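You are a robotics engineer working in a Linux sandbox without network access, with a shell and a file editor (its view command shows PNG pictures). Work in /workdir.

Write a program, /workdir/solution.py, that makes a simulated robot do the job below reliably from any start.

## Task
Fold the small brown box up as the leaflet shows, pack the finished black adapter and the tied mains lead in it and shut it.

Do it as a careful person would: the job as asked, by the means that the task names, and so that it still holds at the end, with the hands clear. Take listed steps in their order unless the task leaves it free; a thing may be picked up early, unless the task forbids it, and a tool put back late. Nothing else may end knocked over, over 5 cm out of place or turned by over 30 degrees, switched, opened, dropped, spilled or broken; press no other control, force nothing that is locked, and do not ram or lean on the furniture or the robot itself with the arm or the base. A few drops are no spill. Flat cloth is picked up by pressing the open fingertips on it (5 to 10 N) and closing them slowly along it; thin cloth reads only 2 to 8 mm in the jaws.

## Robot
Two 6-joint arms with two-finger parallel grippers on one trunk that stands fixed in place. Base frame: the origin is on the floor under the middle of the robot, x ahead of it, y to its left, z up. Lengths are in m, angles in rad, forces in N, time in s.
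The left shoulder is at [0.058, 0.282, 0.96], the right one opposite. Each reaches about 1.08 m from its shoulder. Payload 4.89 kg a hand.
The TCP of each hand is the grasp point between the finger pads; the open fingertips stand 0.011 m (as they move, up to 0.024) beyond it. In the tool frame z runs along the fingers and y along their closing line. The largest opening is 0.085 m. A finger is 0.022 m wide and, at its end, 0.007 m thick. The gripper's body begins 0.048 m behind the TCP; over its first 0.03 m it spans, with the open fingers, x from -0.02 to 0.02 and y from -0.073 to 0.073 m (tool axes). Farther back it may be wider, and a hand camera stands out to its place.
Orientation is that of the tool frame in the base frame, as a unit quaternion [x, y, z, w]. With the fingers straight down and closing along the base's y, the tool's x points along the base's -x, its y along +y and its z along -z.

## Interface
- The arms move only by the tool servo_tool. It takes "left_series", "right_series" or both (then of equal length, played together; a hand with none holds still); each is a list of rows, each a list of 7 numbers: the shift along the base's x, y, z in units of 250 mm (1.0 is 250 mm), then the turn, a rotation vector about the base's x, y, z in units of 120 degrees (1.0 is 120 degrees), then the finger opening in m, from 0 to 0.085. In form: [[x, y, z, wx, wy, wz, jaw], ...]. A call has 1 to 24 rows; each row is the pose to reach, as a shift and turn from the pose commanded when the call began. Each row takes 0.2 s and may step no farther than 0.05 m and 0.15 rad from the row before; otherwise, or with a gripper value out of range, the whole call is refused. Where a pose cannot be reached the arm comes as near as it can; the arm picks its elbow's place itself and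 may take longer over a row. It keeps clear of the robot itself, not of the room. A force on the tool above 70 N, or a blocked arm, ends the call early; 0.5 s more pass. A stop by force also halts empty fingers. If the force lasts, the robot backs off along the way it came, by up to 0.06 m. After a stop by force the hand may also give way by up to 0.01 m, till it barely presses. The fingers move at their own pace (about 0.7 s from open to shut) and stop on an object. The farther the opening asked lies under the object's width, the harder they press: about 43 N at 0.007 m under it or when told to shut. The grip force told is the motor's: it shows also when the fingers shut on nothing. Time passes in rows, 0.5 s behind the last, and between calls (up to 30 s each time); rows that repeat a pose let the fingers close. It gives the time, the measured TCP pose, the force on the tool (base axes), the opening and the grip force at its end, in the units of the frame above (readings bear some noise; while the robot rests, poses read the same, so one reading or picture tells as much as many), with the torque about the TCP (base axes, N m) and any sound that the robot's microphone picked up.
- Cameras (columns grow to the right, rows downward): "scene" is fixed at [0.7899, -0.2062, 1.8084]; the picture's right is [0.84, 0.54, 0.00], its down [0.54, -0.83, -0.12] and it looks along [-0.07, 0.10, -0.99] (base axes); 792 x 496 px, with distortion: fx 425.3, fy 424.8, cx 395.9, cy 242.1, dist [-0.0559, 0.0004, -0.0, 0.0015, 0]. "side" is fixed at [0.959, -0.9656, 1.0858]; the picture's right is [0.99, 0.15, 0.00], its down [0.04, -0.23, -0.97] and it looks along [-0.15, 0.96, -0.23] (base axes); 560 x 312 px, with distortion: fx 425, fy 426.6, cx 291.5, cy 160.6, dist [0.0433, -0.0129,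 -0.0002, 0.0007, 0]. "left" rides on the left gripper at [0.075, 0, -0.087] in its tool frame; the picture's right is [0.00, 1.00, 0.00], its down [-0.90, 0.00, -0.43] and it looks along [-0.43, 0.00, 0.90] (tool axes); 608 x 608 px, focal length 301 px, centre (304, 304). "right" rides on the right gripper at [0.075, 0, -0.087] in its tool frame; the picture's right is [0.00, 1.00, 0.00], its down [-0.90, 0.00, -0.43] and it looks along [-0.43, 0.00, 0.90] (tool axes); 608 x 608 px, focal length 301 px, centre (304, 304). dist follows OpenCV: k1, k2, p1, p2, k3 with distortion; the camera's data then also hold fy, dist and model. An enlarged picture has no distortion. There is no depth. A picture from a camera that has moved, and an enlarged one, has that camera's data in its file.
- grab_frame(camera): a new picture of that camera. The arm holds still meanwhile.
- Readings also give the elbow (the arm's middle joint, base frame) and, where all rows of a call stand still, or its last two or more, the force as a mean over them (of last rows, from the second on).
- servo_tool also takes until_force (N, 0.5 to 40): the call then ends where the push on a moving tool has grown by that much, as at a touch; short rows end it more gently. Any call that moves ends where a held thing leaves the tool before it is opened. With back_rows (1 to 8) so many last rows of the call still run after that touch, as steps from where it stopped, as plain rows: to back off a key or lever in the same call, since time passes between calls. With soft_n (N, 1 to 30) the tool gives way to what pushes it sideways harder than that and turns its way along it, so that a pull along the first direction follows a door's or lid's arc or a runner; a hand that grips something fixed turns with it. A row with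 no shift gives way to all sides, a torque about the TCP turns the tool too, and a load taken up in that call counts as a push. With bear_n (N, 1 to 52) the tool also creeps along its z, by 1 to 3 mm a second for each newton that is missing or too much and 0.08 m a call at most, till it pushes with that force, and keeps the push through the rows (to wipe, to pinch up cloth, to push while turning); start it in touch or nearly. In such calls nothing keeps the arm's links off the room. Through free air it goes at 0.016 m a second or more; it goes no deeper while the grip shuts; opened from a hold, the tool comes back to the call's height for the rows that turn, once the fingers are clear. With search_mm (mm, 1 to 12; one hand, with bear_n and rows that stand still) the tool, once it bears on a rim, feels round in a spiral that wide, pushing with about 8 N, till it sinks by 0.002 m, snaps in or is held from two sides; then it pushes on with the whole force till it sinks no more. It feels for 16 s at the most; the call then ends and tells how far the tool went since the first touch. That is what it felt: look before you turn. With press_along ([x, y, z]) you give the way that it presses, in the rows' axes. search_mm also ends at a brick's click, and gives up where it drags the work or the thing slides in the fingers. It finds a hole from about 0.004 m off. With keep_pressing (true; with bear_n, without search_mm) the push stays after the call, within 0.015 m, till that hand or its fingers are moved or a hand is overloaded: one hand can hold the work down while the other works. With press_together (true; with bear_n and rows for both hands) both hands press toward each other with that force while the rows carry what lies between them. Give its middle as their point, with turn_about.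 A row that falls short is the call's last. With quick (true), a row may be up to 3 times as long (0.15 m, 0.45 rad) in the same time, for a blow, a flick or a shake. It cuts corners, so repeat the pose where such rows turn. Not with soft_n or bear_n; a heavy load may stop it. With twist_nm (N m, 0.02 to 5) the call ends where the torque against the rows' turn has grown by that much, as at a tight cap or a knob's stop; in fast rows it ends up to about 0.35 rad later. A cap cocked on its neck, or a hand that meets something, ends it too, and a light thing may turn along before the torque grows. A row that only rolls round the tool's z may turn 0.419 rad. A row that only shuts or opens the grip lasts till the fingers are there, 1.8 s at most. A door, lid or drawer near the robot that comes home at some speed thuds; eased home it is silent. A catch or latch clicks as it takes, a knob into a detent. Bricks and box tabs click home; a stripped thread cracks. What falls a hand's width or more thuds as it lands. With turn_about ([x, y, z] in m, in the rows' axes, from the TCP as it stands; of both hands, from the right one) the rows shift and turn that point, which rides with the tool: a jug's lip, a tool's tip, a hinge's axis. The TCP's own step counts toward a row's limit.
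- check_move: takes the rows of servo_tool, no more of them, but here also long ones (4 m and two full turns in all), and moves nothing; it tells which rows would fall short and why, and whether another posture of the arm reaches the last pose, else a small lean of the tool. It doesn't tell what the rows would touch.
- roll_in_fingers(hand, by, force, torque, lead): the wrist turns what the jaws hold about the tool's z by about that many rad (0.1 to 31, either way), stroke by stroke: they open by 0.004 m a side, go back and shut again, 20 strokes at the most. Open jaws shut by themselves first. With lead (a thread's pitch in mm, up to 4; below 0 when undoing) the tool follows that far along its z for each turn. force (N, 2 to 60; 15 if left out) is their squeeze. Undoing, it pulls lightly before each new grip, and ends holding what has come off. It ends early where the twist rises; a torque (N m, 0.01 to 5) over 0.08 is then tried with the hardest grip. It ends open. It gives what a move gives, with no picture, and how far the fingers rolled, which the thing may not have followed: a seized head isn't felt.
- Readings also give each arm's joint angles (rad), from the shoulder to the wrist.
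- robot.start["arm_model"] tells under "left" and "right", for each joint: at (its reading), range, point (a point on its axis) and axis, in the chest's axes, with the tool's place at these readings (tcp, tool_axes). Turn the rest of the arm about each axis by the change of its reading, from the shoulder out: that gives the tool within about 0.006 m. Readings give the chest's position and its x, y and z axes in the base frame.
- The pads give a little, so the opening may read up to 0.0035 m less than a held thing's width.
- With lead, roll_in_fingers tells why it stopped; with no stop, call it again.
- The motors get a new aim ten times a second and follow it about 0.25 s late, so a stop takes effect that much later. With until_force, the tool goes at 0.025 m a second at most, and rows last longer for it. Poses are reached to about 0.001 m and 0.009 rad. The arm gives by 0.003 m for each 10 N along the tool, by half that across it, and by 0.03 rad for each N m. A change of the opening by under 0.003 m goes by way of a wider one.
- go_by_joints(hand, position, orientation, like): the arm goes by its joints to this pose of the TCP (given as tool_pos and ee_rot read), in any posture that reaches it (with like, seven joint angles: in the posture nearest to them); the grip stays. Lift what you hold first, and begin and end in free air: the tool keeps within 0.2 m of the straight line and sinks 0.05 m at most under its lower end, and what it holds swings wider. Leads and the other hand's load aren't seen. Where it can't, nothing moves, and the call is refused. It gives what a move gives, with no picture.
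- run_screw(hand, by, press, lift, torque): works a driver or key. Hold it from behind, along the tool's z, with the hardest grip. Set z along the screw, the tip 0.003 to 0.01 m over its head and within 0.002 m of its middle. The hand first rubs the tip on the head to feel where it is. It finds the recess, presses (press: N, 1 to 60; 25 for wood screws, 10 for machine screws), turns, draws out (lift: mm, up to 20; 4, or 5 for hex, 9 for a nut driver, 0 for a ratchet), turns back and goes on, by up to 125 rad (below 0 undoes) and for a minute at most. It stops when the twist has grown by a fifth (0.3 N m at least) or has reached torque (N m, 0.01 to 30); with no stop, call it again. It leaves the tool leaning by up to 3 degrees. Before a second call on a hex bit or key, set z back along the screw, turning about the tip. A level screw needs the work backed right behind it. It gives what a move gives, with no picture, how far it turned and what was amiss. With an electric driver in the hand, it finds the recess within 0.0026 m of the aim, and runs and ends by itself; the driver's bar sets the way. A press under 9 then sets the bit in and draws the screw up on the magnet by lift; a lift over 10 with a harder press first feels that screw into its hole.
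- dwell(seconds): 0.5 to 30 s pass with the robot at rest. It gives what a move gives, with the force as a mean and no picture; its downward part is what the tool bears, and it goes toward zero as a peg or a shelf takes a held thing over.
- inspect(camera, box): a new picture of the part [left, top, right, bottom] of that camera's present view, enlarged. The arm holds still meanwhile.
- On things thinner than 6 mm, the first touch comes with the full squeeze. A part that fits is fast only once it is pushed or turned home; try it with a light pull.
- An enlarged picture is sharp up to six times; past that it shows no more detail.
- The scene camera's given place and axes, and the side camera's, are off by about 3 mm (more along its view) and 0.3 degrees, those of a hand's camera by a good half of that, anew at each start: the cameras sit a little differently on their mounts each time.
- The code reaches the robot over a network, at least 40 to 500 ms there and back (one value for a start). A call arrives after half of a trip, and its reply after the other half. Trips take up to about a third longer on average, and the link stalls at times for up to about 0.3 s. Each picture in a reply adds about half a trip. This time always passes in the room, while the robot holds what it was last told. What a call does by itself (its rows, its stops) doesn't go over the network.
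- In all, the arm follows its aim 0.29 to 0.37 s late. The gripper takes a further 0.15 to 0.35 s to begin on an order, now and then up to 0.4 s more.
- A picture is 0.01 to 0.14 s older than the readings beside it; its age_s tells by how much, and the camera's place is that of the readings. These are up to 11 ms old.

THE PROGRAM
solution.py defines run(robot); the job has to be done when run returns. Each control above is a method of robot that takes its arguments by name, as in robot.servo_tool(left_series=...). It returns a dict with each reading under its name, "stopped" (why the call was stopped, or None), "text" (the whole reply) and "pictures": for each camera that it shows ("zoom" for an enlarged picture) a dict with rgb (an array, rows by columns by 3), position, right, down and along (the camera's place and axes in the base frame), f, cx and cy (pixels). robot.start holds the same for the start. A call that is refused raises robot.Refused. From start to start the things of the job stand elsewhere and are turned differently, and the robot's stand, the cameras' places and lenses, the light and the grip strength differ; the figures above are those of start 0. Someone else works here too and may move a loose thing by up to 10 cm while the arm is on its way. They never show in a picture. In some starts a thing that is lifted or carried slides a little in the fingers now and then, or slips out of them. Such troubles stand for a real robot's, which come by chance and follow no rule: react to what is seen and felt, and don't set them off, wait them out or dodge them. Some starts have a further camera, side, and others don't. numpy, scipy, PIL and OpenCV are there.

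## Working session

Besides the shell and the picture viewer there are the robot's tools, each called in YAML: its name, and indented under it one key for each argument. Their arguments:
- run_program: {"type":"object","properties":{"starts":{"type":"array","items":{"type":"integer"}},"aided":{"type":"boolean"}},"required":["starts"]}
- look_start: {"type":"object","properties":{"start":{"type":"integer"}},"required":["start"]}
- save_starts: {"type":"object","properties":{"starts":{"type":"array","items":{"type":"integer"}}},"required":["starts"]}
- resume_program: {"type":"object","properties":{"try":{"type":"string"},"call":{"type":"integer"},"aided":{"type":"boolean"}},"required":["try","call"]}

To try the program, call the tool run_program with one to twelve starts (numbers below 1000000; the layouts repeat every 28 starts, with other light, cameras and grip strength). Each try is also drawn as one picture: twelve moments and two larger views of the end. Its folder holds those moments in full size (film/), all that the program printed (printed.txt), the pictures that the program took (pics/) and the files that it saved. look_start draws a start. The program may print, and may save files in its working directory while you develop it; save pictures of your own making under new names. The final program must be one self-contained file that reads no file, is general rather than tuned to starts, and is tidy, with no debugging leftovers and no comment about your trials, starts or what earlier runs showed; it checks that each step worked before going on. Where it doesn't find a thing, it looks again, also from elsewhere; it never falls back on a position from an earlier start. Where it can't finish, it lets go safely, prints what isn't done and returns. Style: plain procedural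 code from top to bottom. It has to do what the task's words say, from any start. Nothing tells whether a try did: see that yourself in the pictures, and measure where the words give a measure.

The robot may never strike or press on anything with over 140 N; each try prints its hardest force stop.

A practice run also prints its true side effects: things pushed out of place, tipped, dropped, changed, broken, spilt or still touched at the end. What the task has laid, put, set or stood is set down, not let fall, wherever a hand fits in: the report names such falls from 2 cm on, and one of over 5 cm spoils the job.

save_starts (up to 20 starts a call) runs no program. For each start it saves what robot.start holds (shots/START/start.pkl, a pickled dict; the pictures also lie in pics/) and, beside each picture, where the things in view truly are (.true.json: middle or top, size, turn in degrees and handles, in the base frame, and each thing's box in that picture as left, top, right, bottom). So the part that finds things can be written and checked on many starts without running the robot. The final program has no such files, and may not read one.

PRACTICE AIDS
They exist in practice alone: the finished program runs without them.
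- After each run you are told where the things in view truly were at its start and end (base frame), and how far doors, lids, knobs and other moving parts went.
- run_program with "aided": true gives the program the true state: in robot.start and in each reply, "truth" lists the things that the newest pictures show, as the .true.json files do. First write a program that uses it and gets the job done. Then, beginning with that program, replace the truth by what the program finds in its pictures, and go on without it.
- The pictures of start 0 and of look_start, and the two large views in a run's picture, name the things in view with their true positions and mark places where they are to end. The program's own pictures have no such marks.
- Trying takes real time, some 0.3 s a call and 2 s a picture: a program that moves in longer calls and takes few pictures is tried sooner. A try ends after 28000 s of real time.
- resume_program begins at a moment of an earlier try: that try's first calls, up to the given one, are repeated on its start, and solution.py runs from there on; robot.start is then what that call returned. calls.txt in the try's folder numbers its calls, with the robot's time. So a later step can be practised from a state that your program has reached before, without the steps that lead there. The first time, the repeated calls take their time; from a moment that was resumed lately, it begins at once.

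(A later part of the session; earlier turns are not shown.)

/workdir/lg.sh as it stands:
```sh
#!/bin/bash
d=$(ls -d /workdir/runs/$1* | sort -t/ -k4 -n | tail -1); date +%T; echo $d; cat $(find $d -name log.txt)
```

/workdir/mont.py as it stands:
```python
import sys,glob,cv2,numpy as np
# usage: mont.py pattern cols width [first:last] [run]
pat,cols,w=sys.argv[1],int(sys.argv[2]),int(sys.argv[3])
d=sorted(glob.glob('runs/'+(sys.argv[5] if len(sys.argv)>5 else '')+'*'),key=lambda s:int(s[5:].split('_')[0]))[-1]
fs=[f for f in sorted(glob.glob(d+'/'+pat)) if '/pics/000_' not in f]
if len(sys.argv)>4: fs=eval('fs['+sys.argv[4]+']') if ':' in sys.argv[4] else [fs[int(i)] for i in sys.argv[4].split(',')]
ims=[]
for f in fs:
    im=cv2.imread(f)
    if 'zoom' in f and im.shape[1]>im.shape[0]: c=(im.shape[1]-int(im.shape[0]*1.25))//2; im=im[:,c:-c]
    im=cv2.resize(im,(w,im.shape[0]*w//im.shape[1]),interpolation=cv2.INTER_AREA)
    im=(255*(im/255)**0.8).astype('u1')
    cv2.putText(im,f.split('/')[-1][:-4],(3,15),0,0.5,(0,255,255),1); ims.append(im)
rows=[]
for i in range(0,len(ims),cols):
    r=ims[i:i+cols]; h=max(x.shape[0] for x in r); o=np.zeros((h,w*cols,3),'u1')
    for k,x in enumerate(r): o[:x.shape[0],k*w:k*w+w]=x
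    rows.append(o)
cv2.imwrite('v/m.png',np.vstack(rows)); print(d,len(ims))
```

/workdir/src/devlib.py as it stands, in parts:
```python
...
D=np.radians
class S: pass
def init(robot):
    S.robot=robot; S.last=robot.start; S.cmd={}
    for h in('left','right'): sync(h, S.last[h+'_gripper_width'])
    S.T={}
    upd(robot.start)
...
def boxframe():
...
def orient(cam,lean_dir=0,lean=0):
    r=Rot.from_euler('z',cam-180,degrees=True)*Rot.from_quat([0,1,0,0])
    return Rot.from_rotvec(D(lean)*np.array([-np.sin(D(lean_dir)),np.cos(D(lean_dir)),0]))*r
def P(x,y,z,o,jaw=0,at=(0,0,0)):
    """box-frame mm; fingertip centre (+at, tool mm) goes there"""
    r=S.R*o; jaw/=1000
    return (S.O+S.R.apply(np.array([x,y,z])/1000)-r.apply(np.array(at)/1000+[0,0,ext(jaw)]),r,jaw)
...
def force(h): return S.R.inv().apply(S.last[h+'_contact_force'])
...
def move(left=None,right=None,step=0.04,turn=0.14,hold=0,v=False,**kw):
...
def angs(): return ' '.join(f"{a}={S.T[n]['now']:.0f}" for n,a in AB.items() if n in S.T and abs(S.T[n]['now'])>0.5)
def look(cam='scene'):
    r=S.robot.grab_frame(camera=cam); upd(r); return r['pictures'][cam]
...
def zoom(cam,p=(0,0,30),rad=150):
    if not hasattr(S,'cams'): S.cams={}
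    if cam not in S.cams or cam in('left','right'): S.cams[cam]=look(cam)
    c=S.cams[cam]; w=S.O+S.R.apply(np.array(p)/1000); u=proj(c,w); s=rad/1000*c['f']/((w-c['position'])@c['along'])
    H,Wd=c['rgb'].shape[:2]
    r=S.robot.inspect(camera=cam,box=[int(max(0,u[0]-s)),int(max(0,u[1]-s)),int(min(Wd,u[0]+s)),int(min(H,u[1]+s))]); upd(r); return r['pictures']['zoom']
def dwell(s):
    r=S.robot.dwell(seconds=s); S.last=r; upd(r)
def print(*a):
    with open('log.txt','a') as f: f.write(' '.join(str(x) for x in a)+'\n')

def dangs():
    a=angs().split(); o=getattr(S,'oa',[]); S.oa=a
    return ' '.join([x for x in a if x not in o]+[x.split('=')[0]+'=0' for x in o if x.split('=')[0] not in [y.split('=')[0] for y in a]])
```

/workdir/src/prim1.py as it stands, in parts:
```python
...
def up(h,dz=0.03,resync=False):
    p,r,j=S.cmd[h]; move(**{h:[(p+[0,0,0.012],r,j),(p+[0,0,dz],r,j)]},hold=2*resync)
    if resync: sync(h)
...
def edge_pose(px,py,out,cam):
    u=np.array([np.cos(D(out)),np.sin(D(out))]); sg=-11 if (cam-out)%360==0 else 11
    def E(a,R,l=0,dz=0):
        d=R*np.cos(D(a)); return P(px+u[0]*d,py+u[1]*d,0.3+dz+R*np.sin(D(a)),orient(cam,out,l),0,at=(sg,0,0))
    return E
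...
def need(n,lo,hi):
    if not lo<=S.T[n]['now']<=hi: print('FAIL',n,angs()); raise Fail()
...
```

```bash
cd /workdir; ./lg.sh; python3 mont.py 'pics/*zoom.png' 4 400
```

```text
17:07:34
/workdir/runs/023_start14
box [501. -28. 740.] -2.63 tilt 0
  ! heard: click, click
   press r tip [  0.5 -58.7  57.5] F [-3.2  0.3 12.8] j 0.2 LS=91 RS=91 LF=90 LB=90 RB=90 FW=90 WT=90 IW=90
   hold r tip [0.7 1.1 5.3] F [-4.5 -1.7 19.6] j 0.2 
box [501. -28. 740.] -2.53 tilt 0
   preload l tip [ -0.  294.9   0.4] F [0.2 6.6 2.1] j 0.0 
   lift1 l tip [  0.2 287.7  26.5] F [-1.1  6.6  1.3] j 0.0 FL=32
   back l tip [ -1.  298.7  -0.1] F [-0.8  0.7 -0.2] j 0.0 FL=12
   lift2 l tip [ -0.5 281.6  17.4] F [0.1 0.7 0.2] j 0.0 BW=3 LID=4 FL=14
   under l tip [  0.4 265.4  23.4] F [0.6 2.2 1. ] j 0.0 BW=6 LID=8 FL=22
   28 l tip [  0.  244.1  84.8] F [-0.6  1.1 -0.4] j 0.0 BW=18 LID=12 FL=16
   45 l tip [  0.1 210.1 132.2] F [-0.2  0.7 -0.9] j 0.0 BW=34 LID=13
   92 l tip [  0.   64.4 191.7] F [0.3 0.  1. ] j 0.0 BW=83 LID=10 FL=15
   104 l tip [  0.   24.4 186.1] F [0.6 1.4 0.7] j 0.0 BW=90 LID=16
   rel l tip [  0.2 276.4 135.9] F [-0.3 -0.4  0.7] j 0.0 BW=33 LID=2 FL=13
   above l tip [ -0.5 128.8 148.6] F [0.3 0.3 0.3] j 0.0 
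   flat l tip [  0.2 215.6   7.2] F [-1.2 -0.8  5.5] j 0.0 BW=0 LID=0
 2
   hold r tip [ -0.3 151.    2.8] F [-5.4 -2.2 11.9] j 0.2 BW=2 LF=0
   preload l tip [143.6 194.9   0.4] F [ 8.7 -0.5  1.7] j 0.0 
   lift1 l tip [135.8 195.2  27.7] F [ 7.  -0.1  3.7] j 0.0 RW=34
   back l tip [145.5 194.9  -0.1] F [0.2 0.2 0.4] j 0.0 RW=11
  ! the left wrist leant on something, up to 5 N
   lift2 l tip [129.8 195.   17.6] F [ 2.4 -1.1  0.6] j 0.0 RW=36
   under l tip [111.9 194.4  23.1] F [ 0.9 -0.9 -0.9] j 0.0 RW=60
   over l tip [ 62.  195.1  16.3] F [ 1.2 -0.   0.3] j 0.0 RW=156
   held  [ 0.8 -0.5  0.6]
   rel l tip [112.8 194.6  83.1] F [-0.5  0.1 -0.5] j 0.0 RW=93
   preload l tip [-141.1  195.2    0.4] F [-3.8 -0.2  4.3] j 0.0 
   lift1 l tip [-132.7  194.9   25.9] F [ 0.5 -0.2  0.6] j 0.0 
   back l tip [-146.3  195.    -0.1] F [0.  0.  1.5] j 0.0 
   lift2 l tip [-129.5  195.3   17.6] F [-0.   0.3 -0.3] j 0.0 LW=1
   under l tip [-112.5  194.5   23. ] F [-0.7 -0.2 -0.2] j 0.0 
   over l tip [-62.4 195.1  16. ] F [0.4 1.  0.9] j 0.0 
   held  [ 0.  -0.6 -0.1]
   rel l tip [-114.2  194.    83.6] F [ 0.5 -0.1  0.7] j 0.0 
FAIL left lid wing LS=91 RS=91 LB=90 RB=90 FW=90 WT=90 IW=90 BW=2 LW=1 RW=93 FL=13
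runs/023_start14 2
```

```bash
cd /workdir; tail -13 runs/023_start14/calls.txt; cat >> src/prim1.py <<'E'
def scoop(h,E,R,z0=90):
    r=R-2
    move(**{h:[E(0,R+8,dz=z0),E(0,R+8,dz=6)]})
    move(**{h:[E(0,R+6,-2,-0.3)]*2+[E(0,r,-2,-0.6)]},step=0.003,v='preload')
    u=S.R.inv().apply(E(0,R+1)[0]-E(0,R)[0])*1000
    for k in range(4):
        f=force(h); net=f@u-0.7*max(0,f[2])
        if net>4: break
        r-=min(2,(6-net)/2.5); move(**{h:E(0,r,-2,-0.6)},v='more')
    move(**{h:[E(a,r,-2,-0.8) for a in (2,6,12,20,28,34)]},v='lift1')
    move(**{h:[E(0,R+2,0,26),E(0,R+4,0,12),E(0,R+3,0,0.5),E(0,R+3,0,0.5)]},v='back')
    move(**{h:[E(8,r+1,0,-6.5)]+[E(a,r+1,l,-7) for a,l in ((12,2),(18,5),(25,8),(32,10),(40,10))]},v='lift2')
    move(**{h:[E(46,r-8,10),E(55,r-12,10)]},v='under')
def overfold(h,px,py,out,cam,R,amax,hold_s):
    E=edge_pose(px,py,out,cam); scoop(h,E,R); r=R-14
    move(**{h:[E(65,r,8),E(75,r,5),E(85,r,2)]+[E(a,r,0,dz=1.2) for a in list(range(100,amax,12))+[amax]]},v='over')
    dwell(hold_s); print('   held',dangs(),force(h))
    move(**{h:[E(a,r) for a in range(amax-15,55,-18)]+[E(55,r,dz=55)]},v='rel')
def pack(h,name,y,zg,w):
    t=S.T[name]; c=S.R.inv().apply(np.array(t['centre'])-S.O)*1000; yaw=t['yaw']-S.R.as_euler('xyz',degrees=True)[2]
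    if t['size'][0]<t['size'][1]: yaw+=90
    cam=(yaw+90)%180-90+180; o=orient(cam); print(name,c,cam)
    move(**{h:[P(c[0],c[1],130,o,85),P(c[0],c[1],70,o,85),P(c[0],c[1],zg,o,85)]},v='at')
    move(**{h:[P(c[0],c[1],zg,o,w)[:2]+(0,)]*5},v='grip')
    p=lambda *a: P(*a,w)[:2]+(0,)
    move(**{h:[p(c[0],c[1],zg+90,o),p(0,y,zg+90,orient(180))]},hold=3,v='above')
    move(**{h:[p(0,y,zg+8,orient(180))]},step=0.015,v='in')
    move(**{h:[p(0,y,zg-3,orient(180))]},step=0.002,until_force=6,v='down')
    move(**{h:[S.cmd[h][:2]+(S.last[h+'_gripper_width']+0.008,)]*3},v='open'); up(h,0.11)
E
cat src/prim1.py - <<'E' | ./mk.sh
def run(robot):
  try:
    init(robot); look('side'); boxframe()
    overfold('left',-82.5,195,180,180,49,155,10); need('left lid wing',80,110)
    overfold('left',0,235.4,90,90,49.1,125,10)
    zoom('side',(0,80,40),220)
    up('right',0.1,True); print(angs(),S.T['small brown box'])
    move(left=P(0,300,150,orient(180)),right=P(0,-200,150,orient(180))); look(); boxframe()
    T=dict(S.T); print(T.keys())
    S.T={'a':dict(centre=[0.645,-0.331,0.764],yaw=110,size=[58,127]),'l':dict(centre=[0.649,0.309,0.754],yaw=113,size=[122,28])}; T=dict(S.T)
    pack('right','a',-12,18,58); move(right=P(0,-200,150,orient(180)))
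    S.T=T
    pack('left','l',40,8,28); look('left')
    zoom('side',(0,80,40),220)
  except Fail: pass
E
```

```text
105 284.7 s servo_tool
106 287.3 s servo_tool
107 297.9 s dwell
108 300.1 s servo_tool
109 302.9 s servo_tool
110 305.1 s servo_tool
111 307.1 s servo_tool
112 308.6 s servo_tool
113 311.0 s servo_tool
114 312.4 s servo_tool
115 315.0 s servo_tool
116 325.6 s dwell
117 327.8 s servo_tool
```

```bash
cd /workdir; cat src/prim1.py - <<'E' | ./mk.sh
def run(robot):
  try:
    init(robot); look('side'); boxframe()
    overfold('left',-82.5,195,180,180,49,155,10); need('left lid wing',80,110)
    overfold('left',0,235.4,90,90,49.1,125,10)
    zoom('side',(0,80,40),220)
    up('right',0.1,True); print(angs(),S.T['small brown box'])
    move(left=P(0,300,150,orient(180)),right=P(0,-200,150,orient(180))); look('side'); boxframe()
    S.T={'a':dict(centre=[0.645,-0.331,0.764],yaw=110,size=[58,127]),'l':dict(centre=[0.649,0.309,0.754],yaw=113,size=[122,28])}; T=dict(S.T)
    move(right=P(130,-300,100,orient(180),85),left=P(110,340,100,orient(180),85)); look('right'); look('left'); S.T=T
    pack('right','a',-6,24,58); look('right'); o=orient(180)
    move(right=[P(0,45,100,o)]*2+[P(0,45,15,o)]); move(right=P(0,20,15,o),step=0.005,v='nudge'); move(right=[P(0,40,15,o),P(0,40,120,o),P(0,-200,150,orient(180))])
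    S.T=T
    pack('left','l',43,10,28); look('left')
    zoom('side',(0,80,40),220)
  except Fail: pass
E
```

```text
(no output)
```

resume_program:
  try: "023_start14"
  call: 108
  aided: true

```text
start 14: the program ran to its end; ended at 403 s after 48 calls; force stops 0; side effects: none; picture: runs/024_start14/film.png
truly, at the start (base frame, m): small brown box middle [0.5, -0.029, 0.741], turned -3.0 degrees; finished black adapter middle [0.645, -0.331, 0.764], turned 110.0 degrees; small brown box inside top [0.5, -0.028, 0.742], turned -3.0 degrees; tied mains lead middle [0.649, 0.309, 0.754], turned 113.0 degrees; small brown box right lid wing middle [0.612, 0.146, 0.741], turned to 0.0 degrees (shut 90.0, open 0.0); small brown box lid flap middle [0.512, 0.23, 0.741], turned to -0.0 degrees (shut 90.0, open 0.0); leaflet middle [0.786, 0.003, 0.883], turned -91.0 degrees; small brown box lid middle [0.508, 0.148, 0.741], turned to -0.0 degrees (shut 90.0, open 0.0); small brown box right back ear middle [0.618, 0.055, 0.741], turned to 0.0 degrees (shut 90.0, open 0.0); white adapter cover middle [0.668, -0.56, 0.749], turned 1.0 degrees; white adapter cover middle [0.574, -0.568, 0.749], turned -2.0 degrees; small brown box inner wall middle [0.493, -0.179, 0.741], turned to -0.0 degrees (shut 90.0, open 0.0); small brown box back wall middle [0.504, 0.061, 0.741], turned to -0.0 degrees (shut 90.0, open 0.0); small brown box right front ear middle [0.609, -0.123, 0.741], turned to -0.0 degrees (shut 90.0, open 0.0); small brown box wall top middle [0.494, -0.149, 0.741], turned to -0.0 degrees (shut 90.0, open 0.0); white adapter cover middle [0.48, -0.562, 0.749], turned 3.0 degrees
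truly, at the end (base frame, m): small brown box middle [0.502, -0.028, 0.741], turned -3.0 degrees; finished black adapter middle [0.497, -0.05, 0.765], turned 80.0 degrees; small brown box inside top [0.502, -0.027, 0.742], turned -3.0 degrees; tied mains lead middle [0.657, 0.221, 0.754], turned 114.0 degrees; small brown box right back ear middle [0.561, 0.029, 0.768], turned to 89.9 degrees (shut 90.0, open 0.0); small brown box left back ear middle [0.449, 0.034, 0.768], turned to 89.9 degrees (shut 90.0, open 0.0); small brown box wall top middle [0.499, -0.088, 0.797], turned to 89.7 degrees (shut 90.0, open 0.0); small brown box back wall middle [0.507, 0.062, 0.743], turned to 3.8 degrees (shut 90.0, open 0.0); small brown box right side middle [0.588, -0.032, 0.769], turned to 90.9 degrees (shut 90.0, open 0.0); small brown box left side middle [0.417, -0.024, 0.769], turned to 90.7 degrees (shut 90.0, open 0.0); small brown box inner wall middle [0.5, -0.085, 0.769], turned to 89.6 degrees (shut 90.0, open 0.0); small brown box front wall middle [0.499, -0.09, 0.769], turned to 89.5 degrees (shut 90.0, open 0.0); small brown box left front ear middle [0.443, -0.085, 0.768], turned to 89.6 degrees (shut 90.0, open 0.0); small brown box lid middle [0.511, 0.148, 0.749], turned to 0.0 degrees (shut 90.0, open 0.0); small brown box right lid wing middle [0.592, 0.146, 0.77], turned to 93.3 degrees (shut 90.0, open 0.0); small brown box left lid wing middle [0.429, 0.154, 0.77], turned to 91.5 degrees (shut 90.0, open 0.0)
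truly, parts that move: small brown box right lid wing turns from 90 (shut) to 0 (open) degrees: 0 at the start, 0 to 156.3 on the way, 93.3 at the end; small brown box lid flap turns from 90 (shut) to 0 (open) degrees: -0 at the start, -0 to 124.2 on the way, 73 at the end; small brown box lid turns from 90 (shut) to 0 (open) degrees: -0 at the start, -0.1 to 16.3 on the way, 0 at the end; small brown box right back ear turns from 90 (shut) to 0 (open) degrees: 0 at the start, 0 to 90 on the way, 89.9 at the end; small brown box inner wall turns from 90 (shut) to 0 (open) degrees: -0 at the start, -0 to 92.1 on the way, 89.6 at the end; small brown box back wall turns from 90 (shut) to 0 (open) degrees: -0 at the start, -0 to 90.4 on the way, 3.8 at the end; small brown box right front ear turns from 90 (shut) to 0 (open) degrees: -0 at the start, -0 to -0 on the way, -0 at the end; small brown box wall top turns from 90 (shut) to 0 (open) degrees: -0 at the start, -0 to 89.7 on the way, 89.7 at the end
```

```bash
cd /workdir; ./lg.sh; python3 mont.py 'pics/*[mt].png' 3 500
```

```text
17:11:56
/workdir/runs/024_start14
box [502.  -27.9 740. ] -2.64 tilt 2
   preload l tip [-142.3  195.6    0.6] F [-6.1  0.2  0.2] j 0.0 LS=91 RS=91 LB=90 RB=90 FW=90 WT=90 IW=90 BW=2 RW=93 FL=13
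   lift1 l tip [-134.6  195.9   26.6] F [-7.1  1.9  3.4] j 0.0 LW=32
   back l tip [-144.8  194.8    0.7] F [-0.1 -0.2  0.5] j 0.0 LW=10
   lift2 l tip [-129.6  195.3   22.9] F [-0.9 -0.2  0.1] j 0.0 LW=40
   under l tip [-113.1  195.7   27.8] F [-2.1  0.9 -0.6] j 0.0 LW=63
   over l tip [-61.4 195.5  17. ] F [-0.4 -0.3  1.2] j 0.0 LW=155
   held LW=154 [-0.6  0.2  1.7]
   rel l tip [-113.4  194.7   83.8] F [ 0.7 -0.4  0.4] j 0.0 LW=92
   preload l tip [  1.  294.5   0.4] F [-1.   2.6  1.1] j 0.0 
   more l tip [  1.  294.4   0.8] F [1.2 5.6 1.2] j 0.0 
   lift1 l tip [  0.8 284.9  25.6] F [ 0.6  2.3 -0.2] j 0.0 FL=40
   back l tip [  0.6 299.5   1. ] F [-0.2 -0.9 -0.7] j 0.0 FL=15
   lift2 l tip [  1.1 283.   21.2] F [ 0.9  1.  -0.2] j 0.0 FL=40
   under l tip [  0.9 266.   25.9] F [-0.6  1.3  0.6] j 0.0 FL=63
   over l tip [  0.6 227.   31.2] F [ 0.3  2.1 -0.1] j 0.0 FL=124
   held  [-1.2  1.   0.8]
   rel l tip [ -0.1 267.   84.7] F [ 0.9 -0.3  0.1] j 0.0 FL=73
LS=91 RS=91 LB=90 RB=90 FW=90 WT=90 IW=90 BW=3 LW=92 RW=93 FL=73 {'name': 'small brown box', 'centre': [0.502, -0.028, 0.741], 'size': [0.172, 0.124, 0.002], 'yaw': -3.0, 'tilt': 0, 'foot_top_z': [0.74, 0.742]}
box [502. -28. 740.] -2.7 tilt 0
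a [ 157.1 -295.9   24. ] 202.699747426891
   at r tip [ 158.4 -296.5   23.5] F [-0.9 -0.   0.1] j 84.9 BW=3 LS=0 LB=0
   grip r tip [ 158.3 -296.6   23.8] F [-0.3  1.8  0.1] j 58.2 
   above r tip [  1.2  -6.  114.3] F [ 0.2  0.2 -1. ] j 58.2 LS=91 LB=90
   in r tip [ 0.9 -6.1 31.7] F [ 0.3  0.3 -2.2] j 58.2 
  ! stopped in row 6 (right hand): the force on the tool changed by as much as was asked; the commanded pose now lies on the row's line, as far along as the tool got
   down r tip [ 1.1 -6.7 25.3] F [ 0.  -0.6 -1.8] j 58.2 BW=4
   open r tip [ 1.2 -6.7 27.4] F [-0.3 -0.1  0.6] j 66.4 
   nudge r tip [ 0.  19.5 15.1] F [0.1 0.6 0.4] j 0.0 LF=90 RW=0
l [131.  343.5  14. ] 115.69974742689101
   at l tip [132.3 343.6  10.9] F [-0.1  0.2 -0.5] j 85.3 RW=93 LB=0
   grip l tip [131.9 343.7   9.8] F [ 0.1  0.1 -0.1] j 0.0 
   above l tip [ 0.6 43.8 99.8] F [ 0.1  0.8 -0.1] j 0.0 LB=90 FL=0
   in l tip [ 0.9 43.7 17.9] F [-0.2 -0.3 -0.2] j 0.0 
   down l tip [ 1.4 43.4  6.9] F [0.6 0.1 0.3] j 0.0 
   open l tip [ 1.4 43.4  6.8] F [-0.3 -0.6 -1.1] j 7.8 
runs/024_start14 6
```

View /workdir/v/m.png

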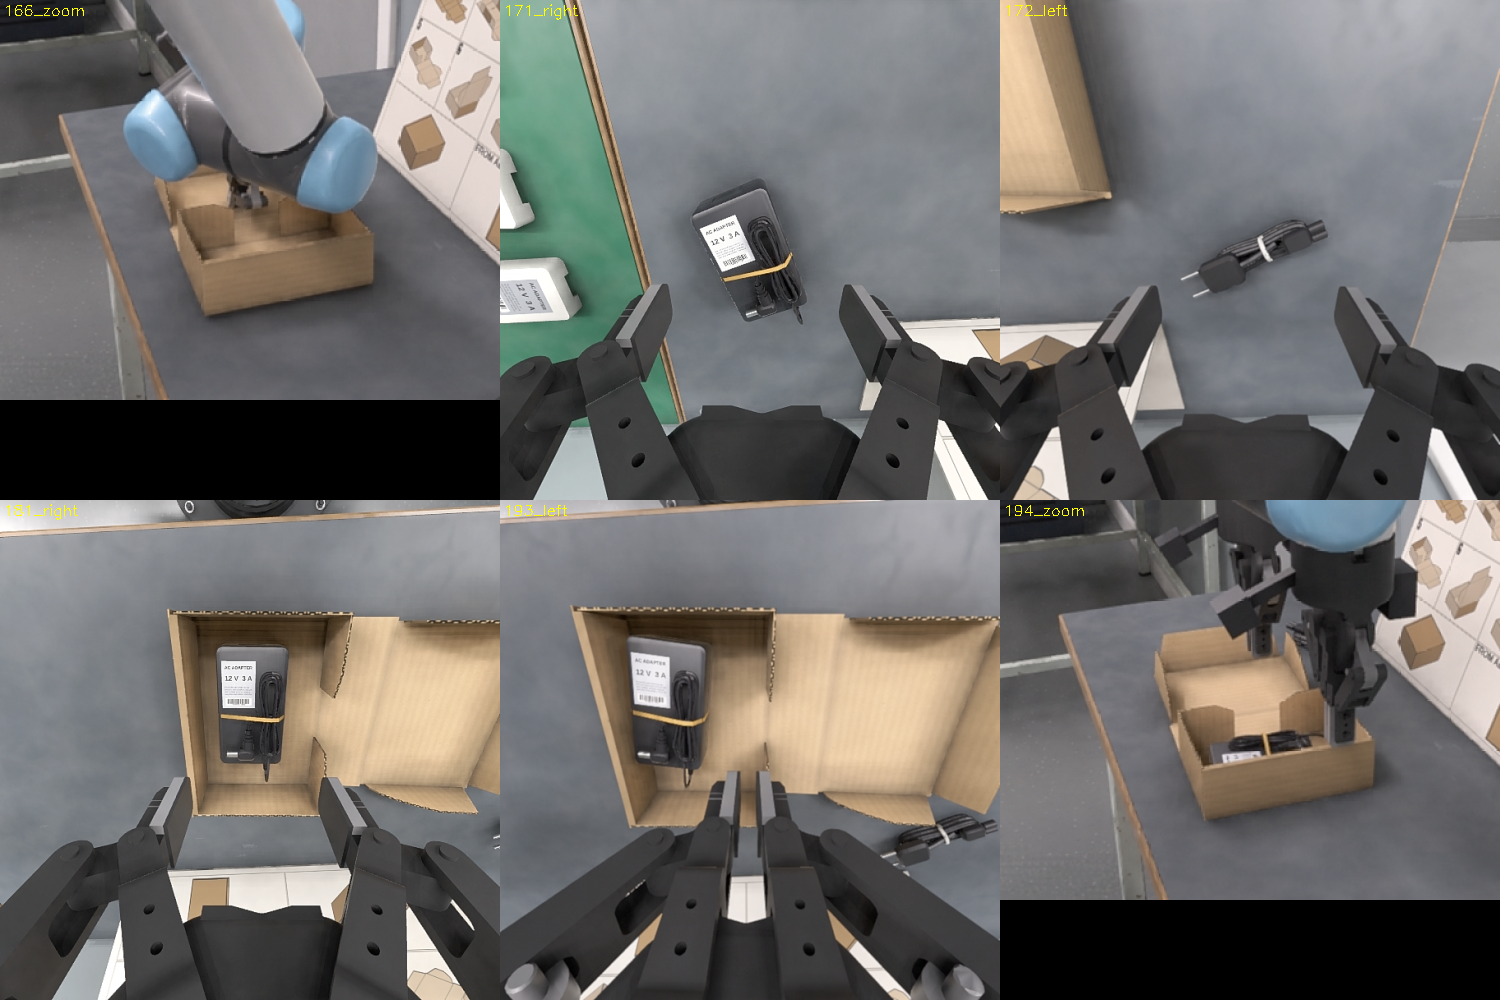

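```bash
cd /workdir; tail -3 runs/024_start14/calls.txt; cat >> src/prim1.py <<'E'
def shut(b,f):
    def F(y,z,l=35): return P(0,y,z,orient(270,270,l),0,at=(-11,0,0))
    def K(a,j,d=25):
        T=Rot.from_euler('x',a,degrees=True); p=np.array([0,62.2,0.75])+T.apply([0,173.2+d*np.cos(D(73)),d*np.sin(D(73))])
        return P(*p,T*orient(180,90,17),j)
    move(**{b:[K(3,40,110),K(3,40,70),K(3,40)],f:[F(-90,100),F(-75,45),F(-64,45)]})
    move(**{b:[K(3,2.5)]*4},v='pinch')
    move(**{b:[K(a,2.5) for a in range(8,51,7)]+[K(50,25)]*3+[K(50,25,60)]},v='raised')
    def B(y,z,l): return P(0,y,z,orient(90,90,l),0,at=(-11,0,0))
    def A(a,R,l=40): return B(63+R*np.cos(D(a)),R*np.sin(D(a)),l)
    def L(a,s,l=35): return B(62.2-s*np.sin(D(a))+0.75*np.cos(D(a)),56.75+s*np.cos(D(a))+0.75*np.sin(D(a)),l)
    move(**{b:[B(290,150,20),B(270,30,40),B(245,18,40),A(7,156)]},v='under')
    move(**{b:[A(a,156) for a in range(15,60,10)]+[A(65,150),A(75,142),A(83,136),L(0,76)]},v='BW')
    move(**{b:[L(a,76) for a in range(6,63,8)]},v='62'); zoom('side',(0,0,60),160)
    move(**{f:[F(-85,55),F(-85,72),F(-78,90),F(-66,87),F(-57,80),F(-49.5,77.5)]},v='flap'); zoom('side',(0,0,60),160)
    move(**{b:[L(64,76),L(66,76),L(68,76),L(70,76),L(70,76)],f:[F(-50.5,76),F(-51.5,75),F(-52.5,74),F(-54,74),F(-70,74)]},v='enter')
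    move(**{f:F(-110,90)})
    for a in (76,82,87,90,92): move(**{b:L(a,76)},step=0.004,v=a)
    dwell(3); up(b,0.05); print(dangs()); dwell(10); print(dangs()); zoom('side',(0,0,60),160)
    move(**{b:[B(-50,90,0),B(-50,62,0)]}); move(**{b:B(-50,52,0)},step=0.003,v='press'); dwell(10); up(b,0.05); print(dangs()); dwell(20); print(dangs())
E
cat src/prim1.py - <<'E' | ./mk.sh
def run(robot):
  try:
    init(robot); look('side'); boxframe()
    shut('left','right')
    zoom('side',(0,0,60),160); print(angs(),S.T['small brown box'])
  except Fail: pass
E
```

```text
154 402.9 s servo_tool
155 403.0 s grab_frame
156 403.2 s inspect
```

resume_program:
  try: "024_start14"
  call: 156
  aided: true

```text
start 14: the program ran to its end; ended at 486 s after 28 calls; force stops 1, the hardest at 70 N; side effects: none; picture: runs/025_start14/film.png
truly, at the start (base frame, m): small brown box middle [0.5, -0.029, 0.741], turned -3.0 degrees; finished black adapter middle [0.645, -0.331, 0.764], turned 110.0 degrees; small brown box inside top [0.5, -0.028, 0.742], turned -3.0 degrees; tied mains lead middle [0.649, 0.309, 0.754], turned 113.0 degrees; small brown box right lid wing middle [0.612, 0.146, 0.741], turned to 0.0 degrees (shut 90.0, open 0.0); small brown box lid flap middle [0.512, 0.23, 0.741], turned to -0.0 degrees (shut 90.0, open 0.0); leaflet middle [0.786, 0.003, 0.883], turned -91.0 degrees; small brown box lid middle [0.508, 0.148, 0.741], turned to -0.0 degrees (shut 90.0, open 0.0); small brown box right back ear middle [0.618, 0.055, 0.741], turned to 0.0 degrees (shut 90.0, open 0.0); white adapter cover middle [0.668, -0.56, 0.749], turned 1.0 degrees; white adapter cover middle [0.574, -0.568, 0.749], turned -2.0 degrees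; small brown box inner wall middle [0.493, -0.179, 0.741], turned to -0.0 degrees (shut 90.0, open 0.0); small brown box back wall middle [0.504, 0.061, 0.741], turned to -0.0 degrees (shut 90.0, open 0.0); small brown box right front ear middle [0.609, -0.123, 0.741], turned to -0.0 degrees (shut 90.0, open 0.0); small brown box wall top middle [0.494, -0.149, 0.741], turned to -0.0 degrees (shut 90.0, open 0.0); white adapter cover middle [0.48, -0.562, 0.749], turned 3.0 degrees
truly, at the end (base frame, m): small brown box middle [0.504, -0.026, 0.741], turned -1.0 degrees; finished black adapter middle [0.625, -0.292, 0.764], turned 107.0 degrees; tied mains lead middle [0.661, 0.215, 0.754], turned 114.0 degrees; small brown box wall top middle [0.502, -0.086, 0.797], turned to 92.5 degrees (shut 90.0, open 0.0); small brown box lid middle [0.504, -0.02, 0.794], turned to 94.6 degrees (shut 90.0, open 0.0); small brown box inner wall middle [0.503, -0.083, 0.769], turned to 86.7 degrees (shut 90.0, open 0.0); small brown box lid flap middle [0.503, -0.08, 0.768], turned to 85.3 degrees (shut 90.0, open 0.0); small brown box front wall middle [0.502, -0.088, 0.769], turned to 89.5 degrees (shut 90.0, open 0.0); small brown box left lid wing middle [0.422, -0.021, 0.773], turned to 91.4 degrees (shut 90.0, open 0.0); small brown box right lid wing middle [0.585, -0.025, 0.773], turned to 93.1 degrees (shut 90.0, open 0.0); small brown box left side middle [0.418, -0.024, 0.769], turned to 90.7 degrees (shut 90.0, open 0.0); small brown box right side middle [0.589, -0.028, 0.769], turned to 90.9 degrees (shut 90.0, open 0.0); small brown box back wall middle [0.505, 0.037, 0.769], turned to 88.0 degrees (shut 90.0, open 0.0); small brown box left back ear middle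 [0.449, 0.035, 0.768], turned to 89.6 degrees (shut 90.0, open 0.0); small brown box right back ear middle [0.562, 0.033, 0.768], turned to 89.6 degrees (shut 90.0, open 0.0); leaflet middle [0.796, 0.003, 0.883], turned -89.0 degrees
truly, parts that move: small brown box right lid wing turns from 90 (shut) to 0 (open) degrees: 0 at the start, 0 to 93.3 on the way, 93.1 at the end; small brown box lid flap turns from 90 (shut) to 0 (open) degrees: -0 at the start, -0 to 124.2 on the way, 85.3 at the end; small brown box lid turns from 90 (shut) to 0 (open) degrees: -0 at the start, -0 to 94.6 on the way, 94.6 at the end; small brown box right back ear turns from 90 (shut) to 0 (open) degrees: 0 at the start, 0 to 90.1 on the way, 89.6 at the end; small brown box inner wall turns from 90 (shut) to 0 (open) degrees: -0 at the start, -0 to 89.6 on the way, 86.7 at the end; small brown box back wall turns from 90 (shut) to 0 (open) degrees: -0 at the start, -0 to 90.5 on the way, 88 at the end; small brown box right front ear turns from 90 (shut) to 0 (open) degrees: -0 at the start, -0 to -0 on the way, -0 at the end; small brown box wall top turns from 90 (shut) to 0 (open) degrees: -0 at the start, -0 to 92.6 on the way, 92.5 at the end
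```

```bash
cd /workdir; ./lg.sh; python3 mont.py 'pics/*[mt].png' 4 400
```

```text
17:15:59
/workdir/runs/025_start14
box [502.8 -23.  740. ] -1.35 tilt 0
  ! stops so far: 1, the hardest at 70 N
  ! stops so far: 1, the hardest at 70 N
   pinch l tip [ -0.1 240.2  34.7] F [-0.1 -0.6  0.5] j 2.2 LS=91 RS=91 LB=90 RB=90 FW=90 WT=93 IW=87 BW=10 LW=91 RW=93 FL=66
  ! stops so far: 1, the hardest at 70 N
   raised l tip [  0.7 139.9 185.6] F [-0.2 -0.6  0.6] j 24.8 BW=11 LID=1 FL=70
  ! stops so far: 1, the hardest at 70 N
   under l tip [  0.2 225.9  12.2] F [ 0.3 -0.4  0.5] j 0.2 BW=12
  ! stops so far: 1, the hardest at 70 N
   BW l tip [  0.9  70.8 126.8] F [0.1 1.4 0.7] j 0.2 BW=84 LID=8
  ! stops so far: 1, the hardest at 70 N
   62 l tip [-0.1  3.7 87.7] F [0.7 0.1 0.5] j 0.2 BW=90 LID=63
  ! stops so far: 1, the hardest at 70 N
   flap r tip [  0.3 -60.   72.2] F [ 0.3 -0.4  0.1] j 0.0 BW=89 LID=65 FL=106
  ! stops so far: 1, the hardest at 70 N
   enter l tip [-0.  -0.7 77.2] F [0.1 1.1 0.1] j 0.2 BW=90 LID=75 FL=100
   enter r tip [  0.7 -80.3  68.3] F [-0.6 -0.2 -0.3] j 0.0 
  ! stops so far: 1, the hardest at 70 N
  ! stops so far: 1, the hardest at 70 N
   76 l tip [ 0.6 -2.5 70.2] F [0.1 0.2 0.6] j 0.2 LID=83 FL=96
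  ! stops so far: 1, the hardest at 70 N
   82 l tip [ 0.1 -3.9 62.5] F [-0.4  0.8  0.5] j 0.2 LID=91 FL=89
  ! stops so far: 1, the hardest at 70 N
   87 l tip [ 0.2 -4.1 60.9] F [-1.2  2.4 14. ] j 0.2 LID=92 FL=88
  ! stops so far: 1, the hardest at 70 N
   90 l tip [ 0.2 -4.3 60.8] F [-3.7  3.3 22.8] j 0.2 
  ! stops so far: 1, the hardest at 70 N
   92 l tip [ 0.4 -4.2 60.8] F [-5.   2.4 28.7] j 0.2 
  ! stops so far: 1, the hardest at 70 N
WT=92 BW=88 FL=87

  ! stops so far: 1, the hardest at 70 N
  ! stops so far: 1, the hardest at 70 N
   press l tip [  0.1 -40.   53. ] F [-0.2  0.3  2.4] j 0.2 BW=89 LID=94 FL=86
  ! stops so far: 1, the hardest at 70 N
BW=88 LID=95 FL=85

LS=91 RS=91 LB=90 RB=90 FW=90 WT=92 IW=87 BW=88 LID=95 LW=91 RW=93 FL=85 {'name': 'small brown box', 'centre': [0.504, -0.026, 0.741], 'size': [0.172, 0.124, 0.002], 'yaw': -1.0, 'tilt': 0, 'foot_top_z': [0.74, 0.742]}
runs/025_start14 5
```

View /workdir/v/m.png

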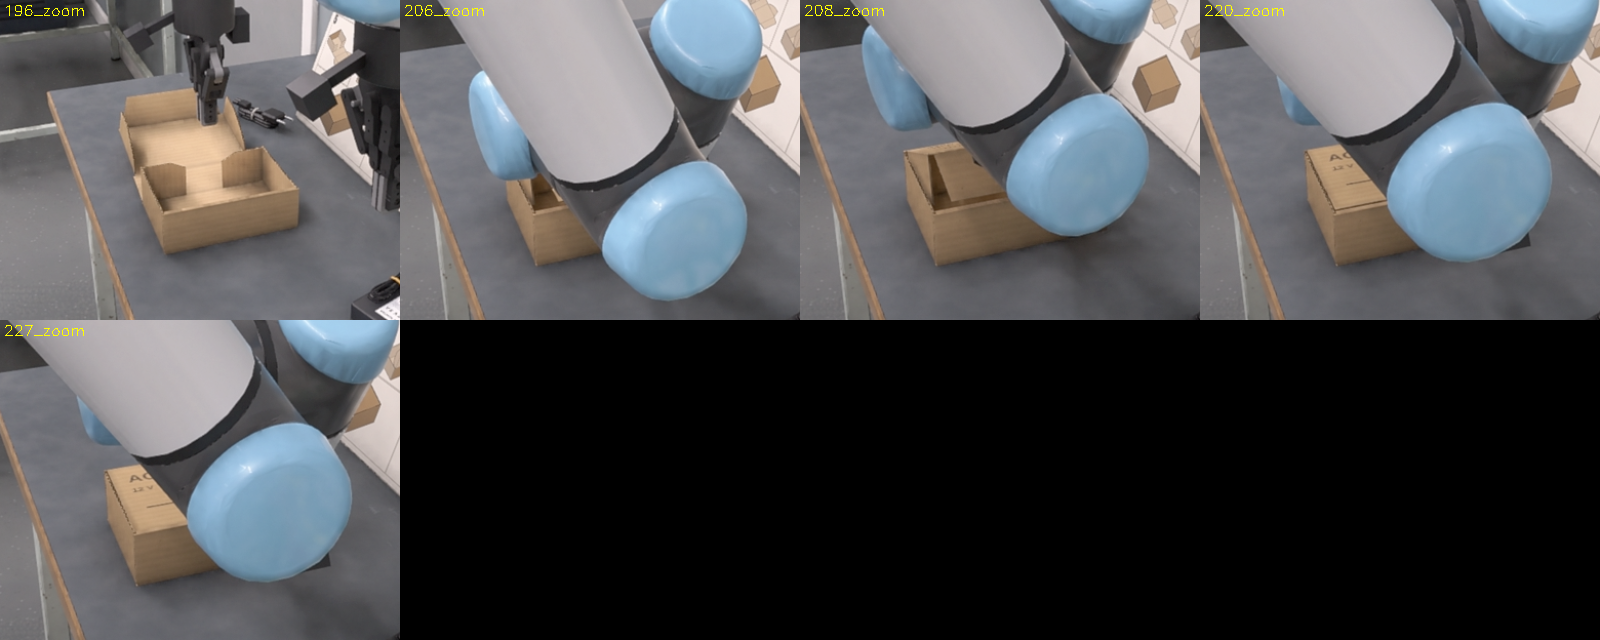

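```bash
cd /workdir; cat > lay.py <<'E'
import json,glob,pickle,numpy as np,cv2
def truth(i):
    T={}
    for f in glob.glob(f'shots/{i}/pics/*.true.json'):
        for t in json.load(open(f))['things']: T[t['name']]=t
    return T
def start(i): return pickle.load(open(f'shots/{i}/start.pkl','rb'))
def proj(c,P):
    d=P-c['position']; z=d@c['along']; x=d@c['right']/z; y=d@c['down']/z
    if 'dist' in c:
        k1,k2,p1,p2,k3=c['dist']; r=x*x+y*y; s=1+k1*r+k2*r*r
        x,y=x*s+2*p1*x*y+p2*(r+2*x*x),y*s+p1*(r+2*y*y)+2*p2*x*y
    return x*c['f']+c['cx'],y*c.get('fy',c['f'])+c['cy']
if __name__=='__main__':
    ims=[]
    for i in range(28):
        T=truth(i); c=start(i)['pictures']['scene']; L=T['leaflet']; a=np.radians(L['yaw']+90); u=np.array([np.cos(a),np.sin(a)]); v=np.array([-u[1],u[0]]); o=np.array(L['centre'][:2])
        S=300; V,U=np.meshgrid(np.arange(.6,-.6,-1/S),np.arange(.15,-.6,-1/S))
        P=np.dstack([o[0]+U*u[0]+V*v[0],o[1]+U*u[1]+V*v[1],0*U+.74]); x,y=proj(c,P)
        im=cv2.remap(c['rgb'][...,::-1].copy(),x.astype('f4'),y.astype('f4'),cv2.INTER_LINEAR); cv2.putText(im,str(i),(3,20),0,.7,(0,0,255),2); ims.append(im)
        f=lambda p:np.round([(np.array(p[:2])-o)@u*1000,(np.array(p[:2])-o)@v*1000]).astype(int).tolist()
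        g=lambda n:(f(T[n]['centre']),round(T[n]['yaw']-L['yaw']-90)) if n in T else None
        print(i,'leaf',L['centre'][:2],L['yaw']+90,'box',g('small brown box'),'ad',g('finished black adapter'),'ld',g('tied mains lead'),'L',f([.06,.42]),'R',f([.06,-.42]))
    cv2.imwrite('v/lay.png',np.vstack([np.hstack(ims[k:k+4]) for k in range(0,28,4)]))
E
python3 lay.py; python3 -c "
from lay import *
s=start(0); print(s['arm_model']['left']); print(s['arm_model']['right']); print({k:v for k,v in s['pictures']['scene'].items() if k!='rgb'}); print(s.keys())"
```

```text
0 leaf [0.93, 0.113] 46.0 box ([-278, 49], -159) ad ([-184, -345], 121) ld ([-114, 304], 71) L [-384, 839] R [-988, 256]
1 leaf [0.853, 0.019] 47.0 box ([-252, 62], 5) ad ([-170, -300], -70) ld ([-250, 410], -13) L [-248, 853] R [-862, 281]
{'at': [0.01606, 0.38834, 0.0, 1.51844, 1.90695, 1.5708, 0.01588], 'range': [[-2.96706, 2.96706], [-1.65806, 1.95477], [0.0, 0.0], [0.03491, 2.86234], [-1.15192, 4.76475], [-2.96706, 2.96706], [-3.05433, 3.05433]], 'point': [[0.06, 0.42, 0.0], [0.0578, 0.282, 0.0], [0.0578, 0.282, 0.0], [0.2208, 0.4104, 0.3933], [0.5909, 0.4045, 0.2641], [0.5888, 0.2775, 0.2641], [0.6888, 0.2759, 0.1641]], 'axis': [[0.0, 0.0, -1.0], [0.016, 0.9999, 0.0], [0.0, 0.0, 0.0], [0.016, 0.9999, 0.0], [-0.016, -0.9999, 0.0], [0.9999, -0.016, 0.0002], [-0.0002, 0.0, 1.0]], 'slides': [False, False, False, False, False, False, False], 'tcp': [0.6889, 0.2759, 0.0221], 'tool_axes': [[-1.0, 0.0001, -0.0002], [0.0001, 1.0, 0.0], [0.0002, 0.0, -1.0]]}
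{'at': [-0.20089, 0.318, 0.0, 1.43484, 1.75283, 1.5708, -0.20071], 'range': [[-2.96706, 2.96706], [-1.65806, 1.95477], [0.0, 0.0], [0.03491, 2.86234], [-1.15192, 4.76475], [-2.96706, 2.96706], [-3.05433, 3.05433]], 'point': [[0.06, -0.42, 0.0], [0.0875, -0.2848, 0.0], [0.0875, -0.2848, 0.0], [0.1916, -0.4396, 0.4037], [0.5694, -0.5165, 0.3327], [0.5947, -0.3921, 0.3327], [0.6927, -0.412, 0.2327]], 'axis': [[0.0, 0.0, 1.0], [0.1995, 0.9799, 0.0], [0.0, 0.0, 0.0], [0.1995, 0.9799, 0.0], [-0.1995, -0.9799, 0.0], [-0.9799, 0.1995, 0.0], [0.0, 0.0001, -1.0]], 'slides': [False, False, False, False, False, False, False], 'tcp': [0.6927, -0.412, 0.0907], 'tool_axes': [[-1.0, 0.0, 0.0], [0.0, 1.0, 0.0001], [0.0, 0.0001, -1.0]]}
{'position': array([ 0.7899, -0.2062,  1.8084]), 'right': array([0.8411, 0.5409, 0.    ]), 'down': array([ 0.5367, -0.8345, -0.1245]), 'along': array([-0.0673,  0.1047, -0.9922]), 'f': 425.3, 'cx': 395.9, 'cy': 242.1, 'fy': 424.8, 'dist': array([-0.0559,  0.0004, -0.    ,  0.0015,  0.    ]), 'model': 'radial', 'age_s': 0.082}
dict_keys(['stopped', 'text', 't', 'left_tool_pos', 'left_ee_rot', 'left_contact_force', 'left_ft_torque', 'left_gripper_width', 'left_gripper_force', 'left_joint angles', 'left_elbow', 'right_tool_pos', 'right_ee_rot', 'right_contact_force', 'right_ft_torque', 'right_gripper_width', 'right_gripper_force', 'right_joint angles', 'right_elbow', 'chest position', 'chest axes', 'pictures', 'arm_model'])Traceback (most recent call last):
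  File "/workdir/lay.py", line 17, in <module>
    T=truth(i); c=start(i)['pictures']['scene']; L=T['leaflet']; a=np.radians(L['yaw']+90); u=np.array([np.cos(a),np.sin(a)]); v=np.array([-u[1],u[0]]); o=np.array(L['centre'][:2])
                                                   ~^^^^^^^^^^^
KeyError: 'leaflet'
```

View /workdir/v/lay.png

```text
The path /workdir/v/lay.png does not exist. Please provide a valid path.
```

```bash
cd /workdir; python3 - <<'E'
import re
s=open('lay.py').read()
s=s.replace("L=T['leaflet'];","b=T['small brown box']['centre']; sq=i in(6,7,8,11,13,14,17,18); L=T.get('leaflet') or truth(i+28).get('leaflet') or dict(yaw=-90.001 if sq else -45.001,centre=[b[0]+(.27 if sq else .19),b[1]+(0 if sq else .19)]);")
open('lay.py','w').write(s)
E
python3 lay.py
```

```text
0 leaf [0.93, 0.113] 46.0 box ([-278, 49], -159) ad ([-184, -345], 121) ld ([-114, 304], 71) L [-384, 839] R [-988, 256]
1 leaf [0.853, 0.019] 47.0 box ([-252, 62], 5) ad ([-170, -300], -70) ld ([-250, 410], -13) L [-248, 853] R [-862, 281]
2 leaf [0.936, 0.216] 43.0 box ([-287, 72], 39) ad ([-237, -337], 31) ld ([-198, 338], -23) L [-502, 747] R [-1074, 132]
3 leaf [0.83, 0.104] 49.0 box ([-257, -83], 22) ad ([-267, -334], -199) ld ([-217, 338], 38) L [-267, 788] R [-901, 237]
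4 leaf [0.827, 0.24] 46.0 box ([-313, -23], 14) ad ([-283, -286], -221) ld ([-78, 331], -127) L [-403, 677] R [-1008, 93]
5 leaf [0.824, 0.254] 42.0 box ([-250, -92], 3) ad ([-280, -442], -124) ld ([-324, 207], -152) L [-457, 635] R [-1019, 10]
6 leaf [0.709, -0.32] -1.0 box ([-312, -94], 2) ad ([-181, -374], -15) ld ([-339, 287], 177) L [-662, 729] R [-647, -111]
7 leaf [0.842, -0.05] -4.0 box ([-253, 7], 42) ad ([-287, -267], -151) ld ([-362, 354], -11) L [-813, 414] R [-754, -424]
8 leaf [0.686, -0.44] 0.0 box ([-247, -44], 32) ad ([-154, -329], -90) ld ([-314, 393], 168) L [-626, 860] R [-626, 20]
9 leaf [0.879, 0.032] 45.0 box ([-318, 133], -171) ad ([-177, -356], -11) ld ([-153, 409], -169) L [-305, 853] R [-899, 260]
10 leaf [0.93, 0.221] 45.0 box ([-325, 0], 11) ad ([-327, -306], -173) ld ([-199, 338], -150) L [-474, 756] R [-1068, 162]
11 leaf [0.744, -0.402] -0.0010000000000047748 box ([-270, 0], 3) ad ([-213, -308], 81) ld ([-188, 355], 12) L [-684, 822] R [-684, -18]
12 leaf [0.884, 0.203] 44.0 box ([-239, 88], -17) ad ([-281, -303], -126) ld ([-326, 347], 38) L [-442, 728] R [-1026, 124]
13 leaf [0.7130000000000001, -0.414] -0.0010000000000047748 box ([-270, 0], -7) ad ([-293, -282], 79) ld ([-320, 316], -135) L [-653, 834] R [-653, -6]
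14 leaf [0.786, 0.003] -1.0 box ([-285, -37], -2) ad ([-135, -336], 111) ld ([-142, 304], 114) L [-733, 404] R [-719, -436]
15 leaf [0.878, 0.181] 40.0 box ([-294, -28], -5) ad ([-151, -364], 137) ld ([-271, 302], 28) L [-473, 709] R [-1013, 65]
16 leaf [0.9239999999999999, 0.158] 44.999 box ([-269, 0], -17) ad ([-328, -393], -79) ld ([-194, 296], -44) L [-426, 796] R [-1020, 202]
17 leaf [0.886, -0.041] -0.0010000000000047748 box ([-270, 0], -2) ad ([-243, -291], 49) ld ([-112, 323], 47) L [-826, 461] R [-826, -379]
18 leaf [0.676, -0.408] -0.0010000000000047748 box ([-270, 0], -24) ad ([-254, -381], -125) ld ([-107, 320], 45) L [-616, 828] R [-616, -12]
19 leaf [0.764, 0.202] 47.0 box ([-304, -107], 6) ad ([-357, -400], 64) ld ([-253, 262], 45) L [-321, 664] R [-935, 91]
20 leaf [0.759, 0.225] 45.0 box ([-240, -166], -4) ad ([-321, -406], -108) ld ([-353, 261], 133) L [-356, 632] R [-950, 38]
21 leaf [0.835, 0.144] 47.0 box ([-266, -48], -2) ad ([-310, -307], -181) ld ([-320, 287], -156) L [-327, 755] R [-941, 182]
22 leaf [0.76, 0.217] 49.0 box ([-247, -150], 25) ad ([-158, -393], -228) ld ([-264, 272], 94) L [-306, 661] R [-940, 110]
23 leaf [0.947, 0.123] 45.0 box ([-268, 33], 15) ad ([-200, -281], -218) ld ([-315, 388], -126) L [-417, 837] R [-1011, 243]
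24 leaf [0.952, 0.153] 44.999 box ([-269, 0], -3) ad ([-242, -270], 123) ld ([-255, 348], -136) L [-442, 820] R [-1036, 226]
25 leaf [0.802, 0.211] 47.0 box ([-244, -114], -3) ad ([-292, -409], 132) ld ([-343, 220], 86) L [-353, 685] R [-968, 112]
26 leaf [0.888, 0.117] 41.0 box ([-302, 64], -144) ad ([-316, -247], -152) ld ([-101, 334], -41) L [-426, 772] R [-977, 138]
27 leaf [0.85, 0.279] 43.0 box ([-219, -19], -2) ad ([-125, -313], 124) ld ([-375, 312], -61) L [-482, 642] R [-1054, 28]
```

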